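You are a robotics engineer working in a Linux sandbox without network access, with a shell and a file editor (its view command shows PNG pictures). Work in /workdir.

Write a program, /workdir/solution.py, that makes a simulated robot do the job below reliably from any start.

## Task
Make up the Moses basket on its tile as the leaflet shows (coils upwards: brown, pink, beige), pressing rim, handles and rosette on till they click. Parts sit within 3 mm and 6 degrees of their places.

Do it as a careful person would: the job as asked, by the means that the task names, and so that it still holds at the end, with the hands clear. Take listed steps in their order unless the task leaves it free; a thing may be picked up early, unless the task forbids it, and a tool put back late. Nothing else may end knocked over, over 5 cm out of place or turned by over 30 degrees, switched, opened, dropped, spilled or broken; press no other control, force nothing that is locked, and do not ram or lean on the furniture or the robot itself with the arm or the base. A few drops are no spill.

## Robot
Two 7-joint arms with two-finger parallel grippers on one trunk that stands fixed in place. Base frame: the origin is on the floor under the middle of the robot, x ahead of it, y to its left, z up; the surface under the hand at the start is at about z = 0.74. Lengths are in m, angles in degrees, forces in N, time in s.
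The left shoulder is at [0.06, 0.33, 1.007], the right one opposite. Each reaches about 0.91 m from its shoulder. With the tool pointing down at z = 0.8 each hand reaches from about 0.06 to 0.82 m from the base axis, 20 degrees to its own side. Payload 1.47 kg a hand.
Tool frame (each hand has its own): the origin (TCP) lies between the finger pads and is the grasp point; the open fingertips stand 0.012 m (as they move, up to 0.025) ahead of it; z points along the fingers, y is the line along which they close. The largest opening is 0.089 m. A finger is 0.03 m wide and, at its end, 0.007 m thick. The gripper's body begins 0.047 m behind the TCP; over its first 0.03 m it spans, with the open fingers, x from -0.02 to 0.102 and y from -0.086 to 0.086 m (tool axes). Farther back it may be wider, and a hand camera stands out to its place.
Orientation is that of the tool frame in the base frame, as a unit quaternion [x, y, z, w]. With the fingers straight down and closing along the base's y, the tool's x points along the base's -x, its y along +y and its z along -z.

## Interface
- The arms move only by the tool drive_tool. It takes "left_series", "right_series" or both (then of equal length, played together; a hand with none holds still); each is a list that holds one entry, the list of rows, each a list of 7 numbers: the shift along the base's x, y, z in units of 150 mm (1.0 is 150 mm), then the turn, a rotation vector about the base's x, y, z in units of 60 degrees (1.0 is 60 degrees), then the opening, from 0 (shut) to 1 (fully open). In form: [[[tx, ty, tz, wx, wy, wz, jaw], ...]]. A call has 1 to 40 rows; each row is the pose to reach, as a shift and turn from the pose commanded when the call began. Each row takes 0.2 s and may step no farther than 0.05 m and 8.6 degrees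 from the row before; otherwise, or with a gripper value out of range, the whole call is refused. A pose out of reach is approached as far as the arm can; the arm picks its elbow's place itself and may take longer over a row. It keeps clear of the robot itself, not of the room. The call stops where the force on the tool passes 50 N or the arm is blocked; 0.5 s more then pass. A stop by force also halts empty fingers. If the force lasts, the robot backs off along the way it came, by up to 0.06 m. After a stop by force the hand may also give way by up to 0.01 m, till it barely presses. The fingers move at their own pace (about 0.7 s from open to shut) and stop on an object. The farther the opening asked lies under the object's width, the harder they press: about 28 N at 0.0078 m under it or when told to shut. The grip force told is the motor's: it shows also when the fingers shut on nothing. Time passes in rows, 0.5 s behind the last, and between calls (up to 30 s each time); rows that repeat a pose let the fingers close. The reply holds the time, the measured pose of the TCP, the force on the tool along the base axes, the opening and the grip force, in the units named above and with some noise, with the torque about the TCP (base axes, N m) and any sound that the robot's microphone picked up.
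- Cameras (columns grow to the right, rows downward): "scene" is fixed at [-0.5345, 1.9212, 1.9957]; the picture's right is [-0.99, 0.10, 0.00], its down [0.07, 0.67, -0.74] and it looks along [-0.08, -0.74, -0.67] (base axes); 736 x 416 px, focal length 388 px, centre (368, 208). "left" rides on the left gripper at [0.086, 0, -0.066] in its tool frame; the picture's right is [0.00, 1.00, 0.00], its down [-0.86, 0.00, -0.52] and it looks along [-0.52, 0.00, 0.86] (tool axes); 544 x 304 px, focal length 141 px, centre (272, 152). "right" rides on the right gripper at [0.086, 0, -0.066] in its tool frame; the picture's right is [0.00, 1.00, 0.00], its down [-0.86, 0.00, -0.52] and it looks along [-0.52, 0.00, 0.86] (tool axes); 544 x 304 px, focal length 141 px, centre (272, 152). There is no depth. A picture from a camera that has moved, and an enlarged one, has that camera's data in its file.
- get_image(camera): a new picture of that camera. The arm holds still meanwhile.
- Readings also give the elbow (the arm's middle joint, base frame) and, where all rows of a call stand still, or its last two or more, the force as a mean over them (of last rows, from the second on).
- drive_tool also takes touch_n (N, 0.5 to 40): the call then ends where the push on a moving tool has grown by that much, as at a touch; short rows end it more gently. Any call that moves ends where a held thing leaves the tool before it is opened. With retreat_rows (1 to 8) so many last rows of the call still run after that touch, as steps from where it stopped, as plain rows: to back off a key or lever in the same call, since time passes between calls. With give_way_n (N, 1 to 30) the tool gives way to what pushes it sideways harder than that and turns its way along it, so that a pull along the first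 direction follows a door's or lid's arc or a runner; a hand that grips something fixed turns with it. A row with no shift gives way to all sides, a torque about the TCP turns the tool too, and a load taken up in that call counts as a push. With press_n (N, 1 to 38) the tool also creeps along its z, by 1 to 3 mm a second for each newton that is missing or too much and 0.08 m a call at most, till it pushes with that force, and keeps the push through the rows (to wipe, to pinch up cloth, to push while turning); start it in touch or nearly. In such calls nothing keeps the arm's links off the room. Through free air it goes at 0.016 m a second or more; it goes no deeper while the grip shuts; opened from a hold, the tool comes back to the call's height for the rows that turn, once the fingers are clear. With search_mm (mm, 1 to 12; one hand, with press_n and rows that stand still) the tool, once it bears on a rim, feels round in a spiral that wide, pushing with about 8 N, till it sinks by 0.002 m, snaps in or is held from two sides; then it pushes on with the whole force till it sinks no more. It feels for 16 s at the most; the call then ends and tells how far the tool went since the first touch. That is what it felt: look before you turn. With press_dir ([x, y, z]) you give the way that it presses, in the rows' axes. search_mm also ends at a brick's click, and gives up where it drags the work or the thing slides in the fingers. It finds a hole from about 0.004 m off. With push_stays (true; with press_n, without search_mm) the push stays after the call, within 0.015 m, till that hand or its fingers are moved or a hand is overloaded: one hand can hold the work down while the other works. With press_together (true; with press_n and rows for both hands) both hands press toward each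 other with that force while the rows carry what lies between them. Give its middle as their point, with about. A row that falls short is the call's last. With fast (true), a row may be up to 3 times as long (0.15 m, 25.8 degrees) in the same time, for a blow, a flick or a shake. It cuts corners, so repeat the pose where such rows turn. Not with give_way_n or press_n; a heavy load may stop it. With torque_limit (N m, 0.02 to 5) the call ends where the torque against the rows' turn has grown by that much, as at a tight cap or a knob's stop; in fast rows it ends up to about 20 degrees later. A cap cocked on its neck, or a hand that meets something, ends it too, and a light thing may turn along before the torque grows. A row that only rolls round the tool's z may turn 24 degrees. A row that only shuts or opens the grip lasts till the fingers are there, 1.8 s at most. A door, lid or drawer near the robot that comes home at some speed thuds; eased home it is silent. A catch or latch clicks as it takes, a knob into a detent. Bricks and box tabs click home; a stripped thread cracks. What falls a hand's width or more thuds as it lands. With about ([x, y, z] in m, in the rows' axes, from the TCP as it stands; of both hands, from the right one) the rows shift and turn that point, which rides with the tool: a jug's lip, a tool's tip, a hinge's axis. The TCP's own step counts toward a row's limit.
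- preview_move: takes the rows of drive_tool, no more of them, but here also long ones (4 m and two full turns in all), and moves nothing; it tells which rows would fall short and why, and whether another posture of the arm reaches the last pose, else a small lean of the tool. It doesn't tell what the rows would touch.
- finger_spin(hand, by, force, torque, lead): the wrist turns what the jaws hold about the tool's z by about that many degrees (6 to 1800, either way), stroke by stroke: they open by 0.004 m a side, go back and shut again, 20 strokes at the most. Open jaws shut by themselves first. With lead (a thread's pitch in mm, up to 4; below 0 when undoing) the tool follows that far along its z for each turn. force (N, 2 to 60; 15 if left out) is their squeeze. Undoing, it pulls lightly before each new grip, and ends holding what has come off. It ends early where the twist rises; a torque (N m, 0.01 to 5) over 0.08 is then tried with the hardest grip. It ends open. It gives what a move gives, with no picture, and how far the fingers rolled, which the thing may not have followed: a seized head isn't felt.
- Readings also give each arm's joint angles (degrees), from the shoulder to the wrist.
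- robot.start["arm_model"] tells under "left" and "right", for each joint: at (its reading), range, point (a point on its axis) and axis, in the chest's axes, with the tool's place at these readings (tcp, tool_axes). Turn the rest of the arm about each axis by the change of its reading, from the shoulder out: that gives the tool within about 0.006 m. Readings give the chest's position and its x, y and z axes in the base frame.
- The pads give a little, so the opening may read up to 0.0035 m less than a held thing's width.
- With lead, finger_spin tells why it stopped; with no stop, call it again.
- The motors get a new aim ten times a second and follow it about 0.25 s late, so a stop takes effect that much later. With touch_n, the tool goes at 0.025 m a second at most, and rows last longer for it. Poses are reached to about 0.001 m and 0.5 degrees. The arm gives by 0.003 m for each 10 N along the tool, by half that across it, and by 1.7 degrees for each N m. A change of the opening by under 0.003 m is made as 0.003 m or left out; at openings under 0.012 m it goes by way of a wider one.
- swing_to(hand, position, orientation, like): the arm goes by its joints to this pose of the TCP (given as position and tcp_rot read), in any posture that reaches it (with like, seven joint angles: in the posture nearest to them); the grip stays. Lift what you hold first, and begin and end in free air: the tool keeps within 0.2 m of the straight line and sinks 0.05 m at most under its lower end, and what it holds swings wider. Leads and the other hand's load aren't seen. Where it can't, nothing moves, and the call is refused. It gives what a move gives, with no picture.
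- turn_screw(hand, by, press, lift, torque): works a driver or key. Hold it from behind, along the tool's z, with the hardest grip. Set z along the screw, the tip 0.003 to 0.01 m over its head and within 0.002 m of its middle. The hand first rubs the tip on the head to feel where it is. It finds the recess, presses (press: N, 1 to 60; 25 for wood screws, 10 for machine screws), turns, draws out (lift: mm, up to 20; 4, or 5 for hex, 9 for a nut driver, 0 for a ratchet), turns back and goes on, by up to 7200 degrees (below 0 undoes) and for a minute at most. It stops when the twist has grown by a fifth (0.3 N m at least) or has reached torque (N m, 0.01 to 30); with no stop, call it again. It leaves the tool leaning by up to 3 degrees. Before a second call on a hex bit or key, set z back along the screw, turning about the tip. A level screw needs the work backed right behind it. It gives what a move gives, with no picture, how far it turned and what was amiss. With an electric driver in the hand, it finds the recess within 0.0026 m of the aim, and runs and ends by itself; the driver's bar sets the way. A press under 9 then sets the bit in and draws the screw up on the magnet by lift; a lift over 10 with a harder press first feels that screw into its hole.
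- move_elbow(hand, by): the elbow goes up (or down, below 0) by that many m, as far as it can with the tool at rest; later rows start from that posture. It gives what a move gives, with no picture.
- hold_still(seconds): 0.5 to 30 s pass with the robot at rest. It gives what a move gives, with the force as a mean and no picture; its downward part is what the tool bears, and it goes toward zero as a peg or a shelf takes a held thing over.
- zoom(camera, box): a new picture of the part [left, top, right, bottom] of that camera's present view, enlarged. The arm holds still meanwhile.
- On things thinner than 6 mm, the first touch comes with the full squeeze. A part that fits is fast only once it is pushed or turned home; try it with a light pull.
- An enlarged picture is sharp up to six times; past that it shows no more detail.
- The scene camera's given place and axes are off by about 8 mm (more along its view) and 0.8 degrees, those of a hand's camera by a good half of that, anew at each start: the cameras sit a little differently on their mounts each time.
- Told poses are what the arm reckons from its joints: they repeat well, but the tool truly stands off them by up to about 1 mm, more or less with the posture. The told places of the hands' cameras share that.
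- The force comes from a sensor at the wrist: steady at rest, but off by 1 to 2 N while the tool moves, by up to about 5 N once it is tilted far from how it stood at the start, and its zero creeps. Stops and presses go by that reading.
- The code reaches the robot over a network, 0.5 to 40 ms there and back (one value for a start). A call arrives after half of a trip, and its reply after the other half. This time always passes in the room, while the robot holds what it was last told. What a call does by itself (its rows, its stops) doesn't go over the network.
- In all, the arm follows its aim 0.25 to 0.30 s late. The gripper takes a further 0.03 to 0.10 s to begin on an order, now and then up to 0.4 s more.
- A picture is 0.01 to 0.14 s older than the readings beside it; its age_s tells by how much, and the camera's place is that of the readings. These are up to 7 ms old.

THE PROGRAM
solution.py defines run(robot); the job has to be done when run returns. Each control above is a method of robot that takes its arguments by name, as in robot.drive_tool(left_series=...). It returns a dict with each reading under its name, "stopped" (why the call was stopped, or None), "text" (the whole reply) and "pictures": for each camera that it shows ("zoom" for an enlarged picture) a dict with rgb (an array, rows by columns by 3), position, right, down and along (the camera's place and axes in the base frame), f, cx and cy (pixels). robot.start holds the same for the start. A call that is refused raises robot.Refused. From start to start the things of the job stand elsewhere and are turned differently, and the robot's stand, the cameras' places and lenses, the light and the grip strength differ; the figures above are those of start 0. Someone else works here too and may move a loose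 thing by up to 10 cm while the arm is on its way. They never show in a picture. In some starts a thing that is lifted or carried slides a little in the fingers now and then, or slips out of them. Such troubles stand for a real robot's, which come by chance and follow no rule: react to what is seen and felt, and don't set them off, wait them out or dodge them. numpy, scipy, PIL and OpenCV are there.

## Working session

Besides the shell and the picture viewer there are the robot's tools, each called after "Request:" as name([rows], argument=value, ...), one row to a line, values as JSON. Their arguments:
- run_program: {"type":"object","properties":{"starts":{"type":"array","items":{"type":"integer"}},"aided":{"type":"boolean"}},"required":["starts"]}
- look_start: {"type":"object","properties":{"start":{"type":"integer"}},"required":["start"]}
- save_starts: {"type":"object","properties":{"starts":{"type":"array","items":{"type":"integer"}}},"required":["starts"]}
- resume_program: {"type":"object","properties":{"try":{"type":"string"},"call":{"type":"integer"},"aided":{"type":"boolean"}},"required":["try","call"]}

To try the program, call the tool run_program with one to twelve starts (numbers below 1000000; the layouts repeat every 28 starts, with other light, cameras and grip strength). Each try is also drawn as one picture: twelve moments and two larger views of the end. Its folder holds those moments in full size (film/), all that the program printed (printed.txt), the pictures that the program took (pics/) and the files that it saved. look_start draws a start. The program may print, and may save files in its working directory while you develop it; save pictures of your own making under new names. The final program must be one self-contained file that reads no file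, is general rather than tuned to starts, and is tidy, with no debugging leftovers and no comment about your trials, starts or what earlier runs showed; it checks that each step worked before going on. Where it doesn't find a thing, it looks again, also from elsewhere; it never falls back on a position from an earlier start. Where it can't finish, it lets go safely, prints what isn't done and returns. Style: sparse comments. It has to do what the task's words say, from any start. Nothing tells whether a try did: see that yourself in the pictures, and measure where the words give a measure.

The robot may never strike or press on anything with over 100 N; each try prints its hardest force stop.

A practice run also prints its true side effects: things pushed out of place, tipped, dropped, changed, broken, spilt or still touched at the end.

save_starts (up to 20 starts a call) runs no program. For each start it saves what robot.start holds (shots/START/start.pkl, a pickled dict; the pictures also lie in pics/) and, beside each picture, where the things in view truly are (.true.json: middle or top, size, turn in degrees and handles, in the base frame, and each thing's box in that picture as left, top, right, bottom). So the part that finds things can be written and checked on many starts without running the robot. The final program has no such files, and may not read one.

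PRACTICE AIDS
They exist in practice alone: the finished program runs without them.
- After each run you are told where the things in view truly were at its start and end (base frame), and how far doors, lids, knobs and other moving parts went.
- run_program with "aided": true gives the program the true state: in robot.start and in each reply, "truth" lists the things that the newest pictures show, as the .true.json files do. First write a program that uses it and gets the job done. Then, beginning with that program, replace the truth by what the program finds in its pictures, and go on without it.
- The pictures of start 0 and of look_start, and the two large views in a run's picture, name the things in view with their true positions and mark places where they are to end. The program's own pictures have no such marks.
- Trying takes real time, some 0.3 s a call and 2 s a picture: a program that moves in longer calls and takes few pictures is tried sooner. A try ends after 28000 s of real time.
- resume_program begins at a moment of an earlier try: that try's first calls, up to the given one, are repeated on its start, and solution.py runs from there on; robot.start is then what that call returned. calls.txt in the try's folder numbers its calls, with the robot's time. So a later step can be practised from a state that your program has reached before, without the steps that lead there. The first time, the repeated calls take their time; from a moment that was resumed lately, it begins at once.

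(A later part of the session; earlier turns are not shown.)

```bash
cd /workdir && sed -n 300,480p src/i_job.py
```

```text
            lose(self.parts[0], 'has come off')


# ---------------------------------------------------------------- the job

SEARCH = [(0, 0, 0)] + sorted(itertools.product((0, -0.7, 0.7, -1.4, 1.4), (0, 0.7, -0.7), (0, 1.5, -1.5)),
                              key=lambda offset: np.linalg.norm(np.divide(offset, (0.7, 0.5, 1.0))))[:21]
COAXING = [(0, 0), (3, 0), (6, 0), (3, 2), (3, -2), (9, 0), (-3, 0)]


class Job(Looker):
    def __init__(self, robot):
        super().__init__(robot)
        self.shaken, self.sure = False, False
        self.retaken, self.touched = [], []

    # ---- taking a part

    def approach(self, part):
        """Brings a hand over a part; gives the hand, the grip, whether it leads to the seat, and a picture."""
        for again in range(4):
            way = self.plan(part)
            if way is None:
                self.push(part)
                raise lose(part, 'lay where it could not be gripped')
            hand, part.pose, grip, ready = way
            planned = part.pose @ grip.tool
            self.use(hand)
            hand.asked = WIDEST
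            self.go(hand, self.view_above(hand, planned))
            picture = self.sight(hand, part)
            tool = part.pose @ grip.tool
            distance, angle = gap(tool, planned)
            if (distance < 0.0015 and angle < 2) or (
                    (ready or again) and distance < 0.03 and angle < 25
                    and self.can_grip(hand, tool, grip, self.things(part), 1.5 * MM, -0.5 * MM)):
                return hand, grip, ready, picture
        raise lose(part, 'keeps moving')

    def take(self, part):
        """Grips and lifts a part; gives the hand and whether the part can be fitted in that grip."""
        hand, grip, ready, picture = self.approach(part)
        view, tool, hand.asked = hand.aim, part.pose @ grip.tool, grip.wide
        back = fingertip(grip.width) - apply(inv(grip.tool), part.shape.points)[:, 2].min() + 0.012
        back = min(back, 0.05)
        hand.line(tool @ shift(z=-back), 0.03)
        pictures = [picture, hand.look(part.middle(), 2 * part.shape.radius + 0.02)]
        quality, pose = self.refine(part, part.pose, pictures[1:])
        if quality < 0.45 or gap(pose, part.pose)[0] > 0.006 or gap(pose, part.pose)[1] > 20:
            hand.line(view)
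            raise lose(part, 'has moved')
        part.pose = part.nearest(self.refine(part, pose, pictures)[1], part.pose)
        tool = part.pose @ grip.tool
        hand.line(tool @ shift(z=0.006 - back), settle=0)
        try:
            self.reach_down(hand, part, grip)
            self.close(hand, part, grip)
        except Trouble:
            self.failed.append(tool)
            hand.line(hand.aim @ shift(z=-back), 0.01)
            self.survey(but=part)
            raise
        self.gauge(hand, (2, 0.5, 0.2, 1.5, 2, 3))
        hand.first_hold = hand.load[1]
        self.lift(hand)
        return hand, ready

    def lift(self, hand):
        """Lifts what has just been gripped; if it sticks, it is let go again."""
        part, start = hand.load[0], hand.aim
        if not hand.line(lifted(start, 0.015), 0.005, touch_n=5, settle=0) and hand.squeeze > HOLDING / 2:
            self.note('STUCK', hand.force)
            hand.line(start, 0.003)
            self.let_go(hand)
            hand.line(lifted(start, 0.05), 0.01)
            raise lose(part, 'is stuck')
        hand.line(lifted(start, 0.03), 0.01)
        self.check_hold(hand)

    def reach_down(self, hand, part, grip):
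        """Brings the open fingers round a part. Near the bench they feel for it, which gives the part's height."""
        tool = part.pose @ grip.tool
        room, left = self.clearance(tool, grip.wide), self.clearance(tool, grip.width)
        if left > 0.005:
            hand.line(tool, 0.003, touch_n=5)
            error = hand.pose[2, 3] - tool[2, 3]
        else:
            hand.line(lifted(tool, 0.003 - room), 0.003, touch_n=4, settle=0)
            hand.line(lifted(tool, -0.003 - room), 0.6 * MM, touch_n=2)
            error = hand.pose[2, 3] - tool[2, 3] + room
        self.note('reach', round(error / MM, 1), 'left', round(left / MM, 1))
        if error > 0.0025 or np.linalg.norm((hand.pose - tool)[:2, 3]) > 0.004:
            raise Trouble(f'the fingers met something by the {part.name}')
        if left <= 0.005:
            error = max(error, -0.0015)
            part.pose = lifted(part.pose, error)
            hand.line(lifted(tool, error - min(left, 1.2 * MM if part.shape is HANDLE else 0)), 0.002)

    def close(self, hand, part, grip):
        """Shuts the fingers lightly, since the lining and the rim give."""
        firm = 0.004 if part.shape in (HOOD, ROSETTE) else 0.002
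        for under in (-0.0015, firm, firm + 0.0035):
            hand.jaws(grip.width - under)
            if hand.squeeze > HOLDING and under > 0:
                break
        if hand.squeeze < HOLDING or hand.opening > grip.width + 0.005 or hand.opening < MM:
            hand.jaws(grip.wide)
            raise Trouble(f'the fingers did not shut on the {part.name}')
        held = inv(hand.pose) @ part.pose
        held[1, 3] = inv(grip.tool)[1, 3]
        hand.load, hand.grip, hand.first_hold = (part, held), grip, held

    def gauge(self, hand, slack=(0.7, 0.5, 1.0, 0.7, 4, 1.5)):
        """Measures how the held part sits in the fingers, where it may have slid."""
        self.check_hold(hand)
        part, held = hand.load
        shape, others = part.shape, self.bodies()
        if shape in (LINING, RIM) and hand.grip.width > 0.04:
            shape = shape.squashed(min(1.0, hand.opening / hand.grip.width))
        picture = hand.look(part.middle(hand.pose @ held), 2 * shape.radius + 0.025)
        tool, pads = picture.tool, picture.tool @ shift(z=fingertip(hand.opening) - 0.004)
        pose, quality = fit(shape, tool @ held, [picture], slack, others=others, axes=pads)
        wider = 3, 0.5, 4 * min(slack[2], 1), 1.5, 10, 4
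        slid, better = fit(shape, pose, [picture], wider, (7, 4, 2.5, 1.5, 1, 0.8), others, axes=pads)
        if better > max(quality + 0.08, 0.65):
            pose, quality = slid, better
        if shape in (HOOD, HANDLE):
            sideways = 2, 0.5, 0.01, 0.01, 0.01, 3 if shape is HOOD else 1
            beads, good = fit(shape, pose, [picture], sideways, (2, 1.2, 0.8), others, ('wood',), pads)
            pose = beads if good > 0.6 else pose
        if quality > 0.3:
            hand.load = part, inv(tool) @ pose
        return picture

    def let_go(self, hand, spare=0.008):
        part, held = hand.load
        part.pose, hand.load, self.failed = hand.pose @ held, None, []
        hand.jaws(hand.opening + spare)

    def lay_down(self, hand):
        """Lays the held part where it can be taken better."""
        self.use(hand)
        self.gauge(hand)
        (part, held), things = hand.load, self.things()
        pose = self.better_place(hand, part, held, hand.grip, things)
        if pose is None:
            pose = self.better_place(hand, part, held, hand.grip, things, anywhere=True)
        if pose is None:
            return self.put_back(hand)
        tool = pose @ inv(held)
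        self.go(hand, lifted(tool, 0.014))
        hand.line(lifted(tool, -0.001), 0.001, touch_n=2)
        self.check_hold(hand)
        self.let_go(hand)
        part.pose = pose
        hand.line(hand.aim @ shift(z=-0.015), 0.005, settle=0)
        hand.line(lifted(hand.aim, 0.045), 0.02)

    def put_back(self, hand):
        """Sets the held part down on a free spot, as nearly the right way up as the wrist allows."""
        (part, held), things = hand.load, self.things()
        tools = sorted((down(yaw, righting(part, held)[1]) for yaw in range(0, 360, 30)), key=lambda T: gap(T, hand.aim)[1])

        def places():
            for xy, T in itertools.product(self.free_spots(part, hand.pose[:2, 3], things)[:100], tools + [hand.aim]):
                T = shift(*xy - part.middle(T @ held)[:2]) @ T
                T = lifted(T, max(self.bench.sunk(part, T @ held), MM - self.clearance(T, hand.opening)))
                if hand.reaches(T, lifted(T, 0.06)) and self.fits(T, hand.opening, hand.opening + 0.008, things):
                    yield T

        tool = next(places(), None)
        if tool is not None:
            self.go(hand, lifted(tool, 0.014))
        hand.line(at_height(hand.aim, self.bench.table), 0.002, touch_n=2)
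        self.let_go(hand)
        hand.line(hand.aim @ shift(z=-0.015), 0.005, settle=0)
        hand.line(lifted(hand.aim, 0.045), 0.02)
        part.lost = True

    # ---- moving a part with shut fingers
```

```bash
cd /workdir && cat src/h_plan.py
```

```text
# ---------------------------------------------------------------- what is where, and what is free

def touches(tool, boxes, points):
    local = apply(inv(tool), points)
    local = local[(np.abs(local) < 0.12).all(1)]
    return any(((local > low) & (local < high)).all(1).any() for low, high in boxes)


def corners_of(tool, boxes):
    return apply(tool, np.vstack([box_corners(*box) for box in boxes]))


class Scene:
    """The parts and the bench as last seen, and the moves that they leave room for."""

    def __init__(self, hands):
        self.hands, self.parts = hands, kit()
        self.bench, self.failed = None, []

    def bodies(self, but=None):
        """Shapes and poses of the parts that lie about or are built in."""
        held = [hand.load[0] for hand in self.hands if hand.load]
        return [(p.shape, p.pose) for p in self.parts if p.pose is not None and p is not but and p not in held]

    def built(self):
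        return [(part.shape, part.pose) for part in self.parts if part.placed]

    def things(self, but=None):
        return np.vstack([apply(pose, shape.cloud[::7]) for shape, pose in self.bodies(but)] + [self.bench.pins()])

    def clearance(self, tool, opening):
        """How high the gripper is above the bench."""
        corners = corners_of(tool, gripper_boxes(opening, opening))
        return (corners[:, 2] - self.bench.height(corners)).min()

    def fits(self, tool, shut, wide, things, room=3 * MM, under=0.4 * MM):
        """Whether the gripper has room there, beside things and above the bench."""
        boxes, grow = gripper_boxes(shut, wide, under, True), min(room, 2.5 * MM)
        corners = corners_of(tool, boxes)
        return ((corners[:, 2] > self.bench.height(corners, grow)).all()
                and self.bench.before_leaflet(corners).min() > 6 * MM
                and not touches(tool, boxes, self.bench.edges(grow))
                and not touches(tool, gripper_boxes(shut, wide, room, True), things))

    def view_above(self, hand, tool):
        return next((lifted(tool, rise) for rise in (0.09, 0.06, 0.04) if hand.reaches(lifted(tool, rise))), None)

    def can_grip(self, hand, tool, grip, things, room=3 * MM, under=0.4 * MM):
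        return (not any(gap(tool, T)[0] < 0.003 and gap(tool, T)[1] < 8 for T in self.failed)
                and self.fits(tool, grip.width, grip.wide, things, room, under)
                and hand.reaches(tool) and self.view_above(hand, tool) is not None)

    def seat(self, part):
        """Where a part goes; one that has yet to click stands a little proud."""
        lining = self.parts[0]
        seat = (lining.pose if lining.placed and part is not lining else self.bench.tile) @ part.seat
        return lifted(seat, PROUD) if part.click and not part.clicked else seat

    def off_seat(self, part, pose=None):
        """A part's pose relative to its seat, about its middle."""
        seat, middle = self.seat(part), shift(*part.shape.middle)
        return inv(seat @ middle) @ part.nearest(part.pose if pose is None else pose, seat) @ middle

    def fitters(self, part):
        tool = self.seat(part) @ fitting_grips(part)[0].tool
        return [hand for hand in self.hands if hand.reaches(tool, lifted(tool, 0.07))]

    def takers(self, part):
        """Hands and grips that lead to the seat, a handle's by way of the other hand."""
        fitters = self.fitters(part)
        ways = [(hand, grip) for hand in fitters for grip in fitting_grips(part)]
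        if part.shape is HANDLE:
            ways += [(hand, PASSING_GRIP) for hand in self.hands[::-1] if set(fitters) - {hand}]
        return ways

    def direct(self, part, pose, takers, things, room=3 * MM):
        """A hand, a pose of the part and a grip with which it can be taken from there and fitted."""
        for (hand, grip), T in itertools.product(takers, part.alike(pose)):
            tool = T @ grip.tool
            if tool[2, 2] < -0.75 and self.can_grip(hand, tool, grip, things, room):
                return hand, T, grip
        return None

    def free_spots(self, part, near, things):
        """Flat places with room round them, as (x, y), the handiest first."""
        reach = part.shape.radius + 0.025
        xy = np.mgrid[0.36:0.74:0.02, -0.44:0.45:0.02].reshape(2, -1).T
        ring_ = reach * np.exp(1j * np.linspace(0, 2 * np.pi, 24))[:, None].view(float)
        ground = self.bench.height(np.pad(xy[:, None] + ring_, ((0, 0), (0, 0), (0, 1))))
        on_board = np.abs(ground - self.bench.board[2, 3]).max(1) < MM
        on_table = np.abs(ground - self.bench.table).max(1) < MM
        good = (on_board | on_table) & self.bench.holds(xy) & (cKDTree(things[:, :2]).query(xy)[0] > reach)
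        pale = part.colour in ('white', 'beige')
        cost = (np.linalg.norm(xy - near, axis=1) + 0.7 * np.linalg.norm(xy - self.bench.tile[:2, 3], axis=1)
                + (0.6 if pale else 0.1) * on_table)
        return xy[good][np.argsort(cost[good])]

    def better_place(self, hand, part, held, grip, things, anywhere=False):
        """Where a hand can lay down a part, held like that, so that it can be fitted from there."""
        takers = self.takers(part)
        stances = [T for lying in (part.lying, np.eye(4))[:1 + (part.shape is HANDLE)] for T in part.alike(lying)]
        stances = [T for T in stances if (T @ inv(held))[2, 2] < -0.5][:1]
        if not stances or (stances[0] @ inv(held))[2, 0] < -0.56:
            return None
        fingers = corners_of(stances[0] @ inv(held), gripper_boxes(grip.width, grip.width + 0.008))
        if fingers[:, 2].min() < apply(stances[0], part.shape.points)[:, 2].min() - 2 * MM:
            return None
        spots = self.free_spots(part, hand.pose[:2, 3] if hand.load else part.pose[:2, 3], things)
        for xy in spots[np.linalg.norm(spots - hand.chain.shoulder[:2], axis=1) < 0.8][:150]:
            if not (anywhere or any(np.linalg.norm(xy - h.chain.shoulder[:2]) < 0.68 for h, _ in takers)):
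                continue
            now = hand.pose if hand.load else part.pose @ inv(held)
            poses = [self.bench.rest(part, xy, yaw, stances[0]) for yaw in range(0, 360, 30)]
            for T in sorted(poses, key=lambda T: gap(T @ inv(held), now)[1]):
                tool = T @ inv(held)
                if (hand.reaches(tool, lifted(tool, 0.06))
                        and self.fits(tool, grip.width, grip.width + 0.008, things, under=-2 * MM)
                        and (anywhere or all(self.direct(part, level(*xy + off, 0, yaw) @ shift(*-xy) @ T, takers, things)
                                             for off, yaw in ((0.008, 15), (-0.008, -15), (0, 0))))):
                    return T
        return None

    def plan(self, part):
        """How to take a part: hand, the part's pose, grip, and whether it can be fitted in that grip."""
        things, takers, own = self.things(part), self.takers(part), apply(part.pose, part.shape.cloud[::3])
        hands = sorted(self.hands, key=lambda hand: np.linalg.norm(part.pose[:3, 3] - hand.chain.shoulder))

        def possible(grips, room):
            for grip, hand in itertools.product(grips, hands):
                tool = part.pose @ grip.tool
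                if (self.can_grip(hand, tool, grip, things, room)
                        and not touches(tool, gripper_boxes(grip.wide, grip.wide, 0.7 * MM), own)):
                    yield hand, grip

        grips = list(loose_grips(part))
        for room in (3 * MM, 1.5 * MM, 0.3 * MM)[:2 if part.shape is HANDLE else 3]:
            way = self.direct(part, part.pose, takers, things, room)
            if way:
                return *way, True
            for hand, grip in possible(grips, room):
                if self.better_place(hand, part, inv(grip.tool), grip, things) is not None:
                    return hand, part.pose, grip, False
        grips.sort(key=lambda grip: round(righting(part, inv(grip.tool))[0] / 10))
        return next(((hand, part.pose, grip, False) for hand, grip in possible(grips, 1.5 * MM)), None)

    def stroke(self, starts, motion, things, room=MM):
        """A hand and the first of some poses from which its shut fingers can make a motion."""
        for tool, hand in itertools.product(starts, self.hands):
            path = [tool] + between(tool, motion @ tool, 0.005)
            if (all(self.fits(T, 0, 0, things, room) for T in path)
                    and hand.reaches(tool, path[-1], lifted(tool, 0.06))):
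                return hand, tool
        return None

    def plan_push(self, part):
        """How to push a part that cannot be gripped to where it has more room: hand, tool pose and motion."""
        things, points, middle = self.things(part), apply(part.pose, part.shape.cloud[::5]), part.middle()
        near, around = cKDTree(things), cKDTree(np.vstack([things, self.bench.edges(0)])[:, :2])
        least, ways = min(near.query(points)[0].min(), 3 * MM) - 0.5 * MM, []
        for yaw, length in itertools.product(range(0, 360, 15), (0.03, 0.015)):
            frame = level(*middle[:2], 0, yaw)
            way, local = length * frame[:3, 0], apply(inv(frame), points)
            path = np.vstack([points + share * way for share in np.linspace(0.1, 1, 8)])
            if (self.bench.height(path) < path[:, 2] + 2 * MM).all() and near.query(path)[0].min() > least:
                gain = min(around.query((points + way)[:, :2])[0].min(), 0.02) - 0.1 * way[0]
                for aside in np.arange(-0.02, 0.021, 0.004):
                    met = local[np.abs(local[:, 1] - aside) < 0.016]
                    if (np.abs(local[:, 1] - aside) < 0.009).any():
                        behind = apply(frame, (met[:, 0].min() - 0.012, aside, 0))
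                        behind[2] = max(met[:, 2].min(), self.bench.height(behind[None])[0]) + MM
                        ways.append((gain - 0.4 * abs(aside), behind, yaw, shift(*way * (1 + 0.005 / length))))
        for _, behind, yaw, motion in sorted(ways, key=lambda way: -way[0]):
            found = self.stroke([fingers_at(behind, yaw + turned_) for turned_ in (90, -90)], motion, things, 2 * MM)
            if found and behind[2] < points[:, 2].max() - 4 * MM:
                return *found, motion
        return None

    def route(self, hand, target):
        """Poses that take a hand up, across and down to a target, no higher than need be."""
        start, things = hand.aim, self.things()
        spin = hand.spin_to(target)
        if spin is None:
            return None
        middle = (start[:3, 3] + target[:3, 3]) / 2 - hand.chain.shoulder
        via = hand.chain.shoulder + middle * min(1.0, 0.52 / np.linalg.norm(middle[:2]))
        lowest = min(start[2, 3], target[2, 3])
        for rise in (0.0, 0.015, 0.03, 0.05, 0.075, 0.1, 0.14, 0.2):
            A, B = (at_height(T, max(T[2, 3], lowest + rise)) for T in (start, target))
            C, D = (shift(*(np.r_[via[:2], max(A[2, 3], B[2, 3])] - T[:3, 3])) @ T for T in (A, B))
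            for turning in (spin, spin - 360 * np.sign(spin)):
                for across in (between(A, B, 0.035, turning),
                               between(A, C, 0.035) + between(C, D, spin=turning) + between(D, B, 0.035)):
                    if self.passable(hand, [A] + across, things):
                        return between(start, A) + across + between(B, target, 0.03)
        return None

    def passable(self, hand, poses, things):
        tree = cKDTree(things) if hand.load else None
        shut, wide = sorted((hand.opening, hand.opening if hand.load else hand.asked))
        for A, B in zip(poses, poses[1:]):
            for T in between(A, B, 0.012):
                if not self.fits(T, shut, wide, things, 5 * MM, 4 * MM):
                    return False
                if hand.load:
                    points = apply(T @ hand.load[1], hand.load[0].shape.cloud[::9])
                    if ((points[:, 2] - self.bench.height(points)).min() < 4 * MM
                            or tree.query(points, distance_upper_bound=4 * MM)[0].min() < 1):
                        return False
        roll = hand.joints[6]
        for T in poses:
            q = hand.chain.solve(T, margin=2.0)
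            if q is None or abs(q[6] - roll) > 2.0:
                return False
            roll = q[6]
        return True
```

```bash
cd /workdir && cat src/e_parts.py
```

```text
# ---------------------------------------------------------------- the kit, as on the leaflet

class Part:
    """seat: its place on the tile (x points to the foot end); period: the turn that leaves it alike;
    lying: how it lies when loose; entry: how far above its seat it meets the pins or the lining."""

    def __init__(self, name, shape, colour, seat, period=180, lying=np.eye(4), click=False):
        self.name, self.shape, self.colour, self.period, self.click = name, shape, colour, period, click
        self.seat = shift(*np.array(seat) * MM) @ (lying if shape is HOOD else np.eye(4))
        self.lying = lying
        self.bedding = name in ('mattress', 'quilt', 'pillow')
        self.coil = name.endswith('coil')
        guide = 5.0 if shape is LINING else LINING_TOP if seat[2] < RIM_TOP else PIN_TOP
        self.entry = (guide - seat[2]) * MM - click * PROUD
        pins = [at for at in RIM_PINS if np.hypot(*(np.subtract(at, seat[:2]) * (1, shape is not HOOD))) < 11]
        self.pins = Shape(*[pin(at, 7.2) for at in pins]) if seat[2] == RIM_TOP else None
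        self.pose, self.lost, self.placed, self.clicked = None, True, False, False

    def alike(self, pose):
        return [pose @ turn('z', yaw) for yaw in range(0, 360, self.period)]

    def nearest(self, pose, to):
        return min(self.alike(pose), key=lambda T: gap(T, to)[1])

    def middle(self, pose=None):
        return apply(self.pose if pose is None else pose, self.shape.middle)

    def askew(self, pose):
        """By how many degrees a pose is tipped from the way the part lies."""
        return min(tilt_of(T @ inv(self.lying)) for T in self.alike(pose)[:2])


LINING_TOP, RIM_TOP, PIN_TOP = 39.5, 39.6, 45.6
PROUD = 1.3 * MM
RIM_PINS = [(x, side * y) for x, y in ((-27.0, 23.4), (-10.0, 26.05), (10.0, 26.05)) for side in (1, -1)]
RIM_PINS.append((49.3, 0.0))

TILE = Shape(slab(75, 55, 10, 'marble'), *[pin((x, 0), 0, 2.0, 5.0, 1.2, 1.5, 'brass') for x in (-22, 22)])
BOARD = Shape(slab(390, 160, 9, 'green'), *[pin((x, -110), 0) for x in (-300, -280, 280, 300)])
LINING = Shape(oval([(0, 0, 0), (46.4, 24.3, 0), (47.4, 25.3, 1), (47.4, 25.3, 4.5), (46.4, 24.3, 5.5),
                     (44, 22, 5.5), (44, 22, 21), (44, 22, 37), (42.6, 20.6, 39.3), (41.2, 19.2, 39.3),
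                     (41, 19, 21), (41, 19, 5), (0, 0, 5)], 'brown', 2.4))
RIM = Shape(ring(53.07, 29.66, 44.8, 22.8, 7.2, 2.4, 0.3, 'brown'), *[pin(at, 7.2) for at in RIM_PINS])
HOOD = Shape(bead((0, 23.4)), bead((0, -23.4)), canopy(24.1, 7.8, 24.8, 24.5, 0.95, -17.7))
HANDLE = Shape(bead((10, 0)), bead((-10, 0)), arch(9.85, 9.0, 14.63, 25.78, 1.79))
ROSETTE = Shape(turned([(0, 0), (6, 0), (6, 6), (6.1, 9), (4, 10.2), (2, 11.3), (0, 11.5)], 'blue'))


def coil(a, b, colour):
    return Shape(ring(a, b, 44.8, 22.8, 8.1, 2.4, 0.3, colour))


def kit():
    return [
        Part('lining', LINING, 'brown', (0, 0, 0)),
        Part('brown coil', coil(48.87, 26.81, 'brown'), 'brown', (0, 0, 4.9)),
        Part('pink coil', coil(50.2, 27.72, 'pink'), 'pink', (0, 0, 13.9)),
        Part('beige coil', coil(51.36, 28.53, 'beige'), 'beige', (0, 0, 22.9)),
        Part('rim', RIM, 'brown', (0, 0, 32.4), 360, click=True),
        Part('mattress', Shape(cushion(40, 18, 18.6, 2.44, 2.2, 'white')), 'white', (0, 0, 5)),
        Part('quilt', Shape(cushion(22.85, 16.38, 8.7, 3.68, 2, 'gingham')), 'gingham', (9.3, 0, 23.6)),
        Part('pillow', Shape(cushion(7.92, 12.3, 10, 3.9, 2.5, 'white')), 'white', (-26.7, 0, 23.6)),
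        Part('hood', HOOD, 'ribbed', (-27.4, 0, RIM_TOP), 360, turn('y', -4.3)),
        Part('first handle', HANDLE, 'twine', (0, 26.05, RIM_TOP), 180, turn('x', 98), True),
        Part('second handle', HANDLE, 'twine', (0, -26.05, RIM_TOP), 180, turn('x', 98), True),
        Part('rosette', ROSETTE, 'blue', (48.7, 0, RIM_TOP), 30, click=True)]


class Bench:
    """The table, the board and the tile that the parts lie on."""

    def __init__(self, board, tile=None):
        self.board, self.tile = board, tile
        self.table = board[2, 3] + BOARD.low[2]

    def slabs(self):
        return [(shape, pose) for shape, pose in ((BOARD, self.board), (TILE, self.tile)) if pose is not None]

    def height(self, points, grow=0.0):
        z = np.full(points.shape[:-1], self.table)
        for shape, pose in self.slabs():
            z[(np.abs(apply(inv(pose), points)[..., :2]) < shape.high[:2] + grow).all(-1)] = pose[2, 3]
        return z

    def edges(self, grow):
        """Points along the upper edges of the board and the tile."""
        s = np.linspace(0, 1, 200)[:, None, None]
        rounds = [apply(pose, shape.points[2:16:4] + grow * np.sign(shape.points[2:16:4]))
                  for shape, pose in self.slabs()]
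        return np.vstack([(c + s * (np.roll(c, 1, 0) - c)).reshape(-1, 3) for c in rounds])

    def sunk(self, part, pose):
        points = apply(pose, part.shape.points)
        return (self.height(points, -3 * MM) - points[:, 2]).max()

    def pins(self):
        return np.vstack([apply(pose, shape.points[16:]) for shape, pose in self.slabs()])

    def before_leaflet(self, points):
        """How far points are in front of the leaflet, which leans back behind the board."""
        local = apply(inv(self.board), points)
        return BOARD.high[1] + 0.012 + 0.6 * np.maximum(local[..., 2], 0) - local[..., 1]

    def holds(self, xy):
        """Which places are on or near the board, where parts may lie."""
        local = apply(inv(self.board), np.c_[xy, np.zeros(len(xy))])
        return (np.abs(local[:, 0]) < BOARD.high[0] + 0.15) & (np.abs(local[:, 1] + 0.12) < BOARD.high[1] + 0.12)

    def rest(self, part, xy, yaw, lying=None):
        """How a part lies with its middle there: flat, or leaning on an edge."""
        T = turn('z', yaw) @ (part.lying if lying is None else lying) @ shift(*-part.shape.middle)
        points, at = apply(T, part.shape.points[::1 + len(part.shape.points) // 300]), np.r_[xy, 0.0]
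        leans = np.eye(3)[None]
        if np.ptp(self.height(points + at)) > 0:
            ways = np.radians(yaw_of(self.board) + np.arange(0, 360, 22.5))
            axes = np.c_[np.cos(ways), np.sin(ways), 0 * ways]
            leans = Rotation.from_rotvec(np.outer(np.radians(np.arange(0, 42, 2.0)), axes).reshape(-1, 3)).as_matrix()
        points = points @ leans.transpose(0, 2, 1) + at
        heights = (self.height(points) - points[..., 2]).max(1)
        best = np.argmin(heights)
        pose = shift(*xy, heights[best])
        pose[:3, :3] = leans[best]
        return pose @ T

    def settle(self, part, pose):
        """The pose nearest to this one in which the part lies flat, or None if it could not lie flat there."""
        pose = min(part.alike(pose), key=lambda T: tilt_of(T @ inv(part.lying)))
        flat = self.rest(part, part.middle(pose)[:2], yaw_of(pose @ inv(part.lying)))
        distance, angle = gap(flat @ shift(*part.shape.middle), pose @ shift(*part.shape.middle))
        return flat if tilt_of(flat @ inv(part.lying)) < 0.1 and distance < 0.004 and angle < 10 else None


# ---------------------------------------------------------------- finding parts by colour and silhouette

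UNSEEN = (0.25, 0.4)
WARM, PINK = {'brown', 'beige', 'wood'}, {'pink', 'gingham'}
LOOKS_LIKE = dict(brown=WARM, beige=WARM, twine=WARM, pink=PINK, gingham=PINK, ribbed=WARM | PINK)


def ramp(values, low, high):
    return np.clip((values - low) / (high - low), 0, 1)


def evidence(picture, colour):
    """How much each pixel looks like a colour, and how little like the ground round such a part."""
    shade = tone(cv2.GaussianBlur(picture.rgb, (0, 0), 1.0), 1.0) - picture.cast
    light, red, blue = np.moveaxis(shade, -1, 0)
    pink = ramp(red + 0.55 * blue, 0.07, 0.15)
    green = ramp(-red, 0.02, 0.11)
    warmth = red - blue + 0.3 * (np.log(140) - light)
    warm = ramp(warmth, 0.22, 0.38) * (1 - pink) * (1 - green)
    like = {'green': green * ramp(-blue, 0.03, 0.09),
            'blue': ramp(blue - red, 0.04, 0.14) * ramp(blue, -0.08, -0.02),
            'pink': ramp(red + 0.55 * blue, 0.1, 0.3),
            'gingham': pink,
            'ribbed': np.minimum(pink + 0.8 * warm, 1),
            'white': (1 - green) * (1 - pink) * (1 - ramp(warmth, 0.3, 0.45)),
            'beige': warm * (1 - 0.5 * ramp(warmth, 0.6, 0.8)),
            'brown': warm * ramp(warmth, 0.25, 0.6),
            'twine': warm}[colour]
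    both = np.stack([like, 1 - green if colour == 'white' else like], -1)
    return np.where(picture.finger_mask()[..., None], UNSEEN, both).astype(np.float32)


def tinted(picture, part, bench):
    """For a white part: the picture with the tile and the table painted green, but for what stands out on them.

    The mattress stands out by its stripes, the pillow by being lighter than what is round it.
    """
    if part.colour != 'white' or not part.bedding:
        return picture
    if part.name in picture.tints:
        return picture.tints[part.name]
    eye = picture.camera[:3, 3]
    pixels = np.moveaxis(np.indices(picture.size[::-1])[::-1], 0, -1)
    rays = np.dstack([(pixels - picture.centre) / picture.f, np.ones(pixels.shape[:2])]) @ picture.camera[:3, :3].T
    off_board = False
    for _, slab_ in bench.slabs():
        ranges = (eye[2] - slab_[2, 3]) / np.maximum(-rays[..., 2:], 0.1)
        off_board |= np.abs(bench.height(eye + ranges * rays) - bench.board[2, 3]) > MM
    scale = picture.f * MM / np.median(ranges)
    pale = evidence(picture, 'white')[..., 0]
    core = cv2.erode((pale > 0.8).astype(np.float32), np.ones((3, 3)))
    light = tone(cv2.GaussianBlur(picture.rgb, (0, 0), 0.5 * scale), 1.0)[..., 0]

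    def mean(values, mm):
        return cv2.GaussianBlur(values * core, (0, 0), mm * scale) / (cv2.GaussianBlur(core, (0, 0), mm * scale) + 1e-3)

    if part.name == 'pillow':
        cue = ramp(mean(light, 1.0) - mean(light, 10), 0.03, 0.1)
        cue = cv2.dilate(cue, cv2.getStructuringElement(cv2.MORPH_ELLIPSE, (2 * int(scale + 0.5) + 1,) * 2))
    else:
        cue = ramp(np.sqrt(mean((light - mean(light, 1.7)) ** 2, 2.2)), 0.04, 0.06)
    share = (off_board * pale * (1 - cue))[..., None]
    green = np.exp(np.log(100) + np.array([-0.19 + picture.cast[1], 0, -0.17 + picture.cast[2]])) - 8
    painted = picture.tints[part.name] = copy.copy(picture)
    painted.rgb = (picture.rgb * (1 - share) + green * share).astype(np.float32)
    return painted


def on_plane(picture, points, z):
    """Where the rays to some points meet a level plane."""
    eye = picture.camera[:3, 3]
    return eye[:2] + (points[:, :2] - eye[:2]) * (eye[2] - z) / (eye[2] - points[:, 2:])


def plan_view(picture, image, centre, half, z, cell):
    """Evidence as maps of a level plane, indexed [x, y], and the place of their first cell."""
    x, y = (c + cell * np.arange(-int(h / cell), int(h / cell) + 1) for c, h in zip(centre, half))
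    uv = picture.project(np.stack(np.broadcast_arrays(x[:, None], y[None], z), -1))
    maps = np.where(picture.inside(uv)[..., None], picture.sample(uv, image), UNSEEN)
    return maps.astype(np.float32), np.array([x[0], y[0]])


def stencil(xy, cell):
    """Weights for a silhouette and, negative, for a band round it, and the place of their first cell."""
    corner = xy.min(0) - 6 * cell
    cells = np.round((xy - corner) / cell).astype(int)
    inside = np.zeros(cells.max(0) + 7, np.uint8)
    inside[cells[:, 0], cells[:, 1]] = 1
    away = cv2.distanceTransform(1 - inside, cv2.DIST_L2, 3) * cell
    band = (away > 1.1 * MM) & (away < 5 * MM)
    return np.stack([inside / inside.sum(), band / -band.sum()], -1).astype(np.float32), corner


def spot(part, picture, bench, count=3):
    """The likeliest poses of a part in a picture, as (score, pose), best first."""
    image, shape = evidence(tinted(picture, part, bench), part.colour), part.shape
    z = bench.board[2, 3] + np.ptp(apply(part.lying, shape.points)[:, 2]) / 2
    low, high = picture.ground(z)
    cell = (2 if shape.radius > 0.03 else 1.5) * MM
    maps, corner = plan_view(picture, image, (low + high) / 2, (high - low) / 2 + shape.radius + 0.015, z, cell)
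    yaws = np.arange(0, {HANDLE: 360, RIM: 180, ROSETTE: 1}.get(shape, part.period), 15)
    best = np.zeros(maps.shape[:2], np.float32)
    for yaw in yaws:
        weights, start = stencil(apply(turn('z', yaw) @ part.lying, shape.cloud - shape.middle)[:, :2], cell)
        scores = cv2.matchTemplate(maps, weights, cv2.TM_CCORR)
        i, j = np.round(-start / cell).astype(int)
        window = best[i:i + scores.shape[0], j:j + scores.shape[1]]
        np.maximum(window, scores, out=window)
    peaks = np.argwhere((best == ndimage.maximum_filter(best, int(0.8 * shape.radius / cell))) & (best > 0.2))
    peaks = corner + cell * peaks[np.argsort(-best[peaks[:, 0], peaks[:, 1]])]
    found = []
    for xy in peaks[bench.holds(peaks)][:count]:
        maps, first = plan_view(picture, image, xy, (shape.radius + 0.07,) * 2, z, MM)

        def slide(xy, yaw, reach):
            weights, start = stencil(on_plane(picture, apply(bench.rest(part, xy, yaw), shape.cloud), z), MM)
            low = np.round((start - first) / MM).astype(int) - reach
            high = low + weights.shape[:2] + 2 * reach
            if min(low) < 0 or (high > maps.shape[:2]).any():
                return 0.0, xy, yaw
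            scores = cv2.matchTemplate(maps[low[0]:high[0], low[1]:high[1]], weights, cv2.TM_CCORR)
            _, score, _, at = cv2.minMaxLoc(scores)
            return score, xy + first + (low + at[::-1]) * MM - start, yaw

        score, at, yaw = max((slide(xy, yaw, 14) for yaw in yaws), key=lambda r: r[0])
        for step in (6, 2):
            score, at, yaw = max((slide(at, yaw + d, 5) for d in (0, -step, step)), key=lambda r: r[0])
        found.append((score, bench.rest(part, at, yaw)))
    return sorted(found, key=lambda r: -r[0])


def rim_way(rim, pictures):
    """The rim's pose, or that turned about, by which has light where the pins at its two ends should be."""
    def light(pose):
        tips = apply(pose, [(x * MM, y * MM, 0.0117) for x, y in RIM_PINS if abs(x) > 20])
        return sum(np.log(p.sample(p.project(tips)[None], cv2.blur(p.rgb, (3, 3))) + 8).sum() for p in pictures)

    return max((rim, rim @ turn('z', 180)), key=light)


def footprint(shape, pose):
    return cv2.convexHull((apply(pose, shape.points)[:, :2] / MM).astype(np.float32))


def overlap(one, two):
    return cv2.intersectConvexConvex(one, two)[0] > 0.25 * min(cv2.contourArea(one), cv2.contourArea(two))


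def sort_out(parts, pictures, bench, taken):
    """Gives each part the pose that explains the pictures best, no two on the same spot."""
    seen, choices = {}, [(0.0, [], list(taken))]
    for part in parts:
        if part.shape not in seen:
            found = sorted((r for p in pictures for r in spot(part, p, bench)), key=lambda r: -r[0])
            seen[part.shape] = [(score, T, footprint(part.shape, T)) for score, T in found[:10] if score > 0.3]
        grown = [(total, poses + [None], spots) for total, poses, spots in choices]
        grown += [(total + score, poses + [T], spots + [area])
                  for total, poses, spots in choices for score, T, area in seen[part.shape]
                  if not any(overlap(area, other) for other in spots)]
        choices = sorted(grown, key=lambda c: -c[0])[:150]
    return choices[0][1]


def known_scene(picture, bodies):
    """Which of some bodies each pixel shows (-1: none), and about how far away."""
    to_camera = inv(picture.camera)
    faces = [apply(to_camera @ pose, shape.points)[shape.quads] for shape, pose in bodies] + [np.ones((1, 4, 3))]
    owner = np.repeat(np.r_[:len(bodies), -1], [len(f) for f in faces])
    faces = np.vstack(faces)
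    depths = faces[:, :, 2].mean(1)
    ids = paint(picture.size, picture.pixels(faces[:-1]), depths[:-1], np.arange(len(faces) - 1))
    return owner[ids], depths[ids].astype(np.float32)


def traces(part, picture, bodies, points):
    """How much a picture speaks for (up to 1) or against (down to -1) a part being at some points."""
    like = evidence(picture, part.colour)[..., 0]
    owner, depth = known_scene(picture, bodies)
    votes = 2 * like - 1
    twins = [i for i, (shape, _) in enumerate(bodies) if set(shape.colours) & LOOKS_LIKE.get(part.colour, set())]
    mask = cv2.dilate(np.isin(owner, twins).astype(np.uint8), np.ones((7, 7), np.uint8)) > 0
    votes[mask] = np.minimum(votes[mask], 0)
    votes[picture.finger_mask() > 0] = 0
    local = apply(inv(picture.camera), points)
    uv = picture.pixels(local)
    votes, depth = np.moveaxis(picture.sample(uv, np.stack([votes, depth], -1)), -1, 0)
    return votes * (picture.inside(uv) & (local[..., 2] < depth + 0.004))


def guesses(part, pictures, bench, bodies, near, count=6):
    """Poses of a part, however it may have fallen, that best suit its colour in several pictures."""
    cell, shape, rng = 2 * MM, part.shape, np.random.default_rng(0)
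    half = 0.09 + shape.radius
    corner = np.r_[near[:2] - half, bench.table - cell]
    size = np.array([int(2 * half / cell)] * 2 + [55])
    grid = corner + cell * np.indices(size, np.float32).reshape(3, -1, size[2]).transpose(1, 2, 0)
    volume = np.mean([traces(part, tinted(p, part, bench), bodies, grid) for p in pictures], 0)
    volume[grid[..., 2] < bench.height(grid[:, :1]) - MM] = -1
    volume = volume.reshape(size)
    points = shape.cloud[rng.choice(len(shape.cloud), 90, replace=False)] - shape.middle
    seeds = np.argwhere(volume > 0.5 * volume.max())
    if volume.max() < 0.2:
        return []

    def scores(turns, middles):
        cells = np.round((points @ turns.as_matrix().transpose(0, 2, 1) + middles[:, None] - corner) / cell)
        return volume[tuple(np.clip(cells.astype(int), 0, size - 1).transpose(2, 0, 1))].mean(1)

    def tumbled(n, spread):
        return Rotation.from_rotvec(rng.normal(size=(n, 3)) * spread)

    n = 60000
    turns = (tumbled(n, rng.choice([0.05, 0.3, 2.0], (n, 1))) * tumbled(n, (0, 0, 9))
             * Rotation.from_matrix(part.lying[:3, :3]))
    middles = corner + cell * rng.choice(seeds, n) - turns.apply(rng.choice(points, n))
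    best = np.argsort(-scores(turns, middles))[:150]
    turns, middles = turns[best], middles[best]
    for step in 5 * MM * 0.85 ** np.arange(12):
        parents = np.repeat(np.arange(150), 30)
        own = np.tile(np.arange(30) > 0, 150)[:, None] * step
        turns = tumbled(len(parents), own / shape.radius) * turns[parents]
        middles = middles[parents] + rng.normal(size=(len(parents), 3)) * own * 0.6
        marks = scores(turns, middles).reshape(150, 30)
        best = 30 * np.arange(150) + marks.argmax(1)
        turns, middles, marks = turns[best], middles[best], marks.max(1)
    found = []
    for i in np.argsort(-marks):
        pose = twist(np.r_[middles[i], turns[i].as_rotvec()])
        if (part.bedding or part.coil) and pose[2, 2] < 0:
            pose = pose @ turn('x', 180)
        pose = pose @ shift(*-shape.middle)
        distinct = (gap(part.nearest(pose, T), T) for T in found)
        if marks[i] > 0 and all(distance > 0.005 or angle > 20 for distance, angle in distinct):
            found.append(pose)
    return found[:count]


def find_board(pictures, z):
    """The pose of the green board, its y axis pointing away from the robot."""
    cell, green = 3 * MM, 0.0
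    for picture in pictures:
        maps, corner = plan_view(picture, evidence(picture, 'green'), (0.6, 0.0), (0.4, 0.8), z, cell)
        green = np.maximum(green, maps[..., 0])
    labels, count = ndimage.label(ndimage.binary_opening(green > 0.6, iterations=2))
    if count:
        cells = np.argwhere(labels == 1 + np.argmax(np.bincount(labels.ravel())[1:]))
        centre, size, angle = cv2.minAreaRect(cells.astype(np.float32))
        if np.allclose(np.sort(size)[::-1] * cell, 2 * BOARD.high[:2], atol=0.04):
            return level(*(corner + cell * np.array(centre)), z, wrap(angle + 90 * (size[0] > size[1]), 180) - 90)
    return None


def calibrate(pictures, tile, z_slack):
    """Finds how a camera sits on its mount, and the tile's pose, from views of the tile."""
    slack = np.r_[[6 * MM] * 3, np.radians([0.7] * 3), 0.02, 0.02, z_slack, np.radians([0.03, 0.03, 5])]

    def place(v):
        for picture in pictures:
            picture.camera = picture.told @ twist(v[:6] * slack[:6])
        return tile @ twist(v[6:] * slack[6:])

    v, quality = np.zeros(12), 0.0
    for reach in (14, 8, 4, 2, 1.2, 0.8, 0.8):
        only = ('marble', 'brass') if reach < 3 else ('marble',)
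        matches = [match(TILE, place(v), p, reach * MM, only=only) for p in pictures]
        v, quality = adjust(v, place, [m for m in matches if m], reach, 2.0)
    return twist(v[:6] * slack[:6]), place(v), quality
```

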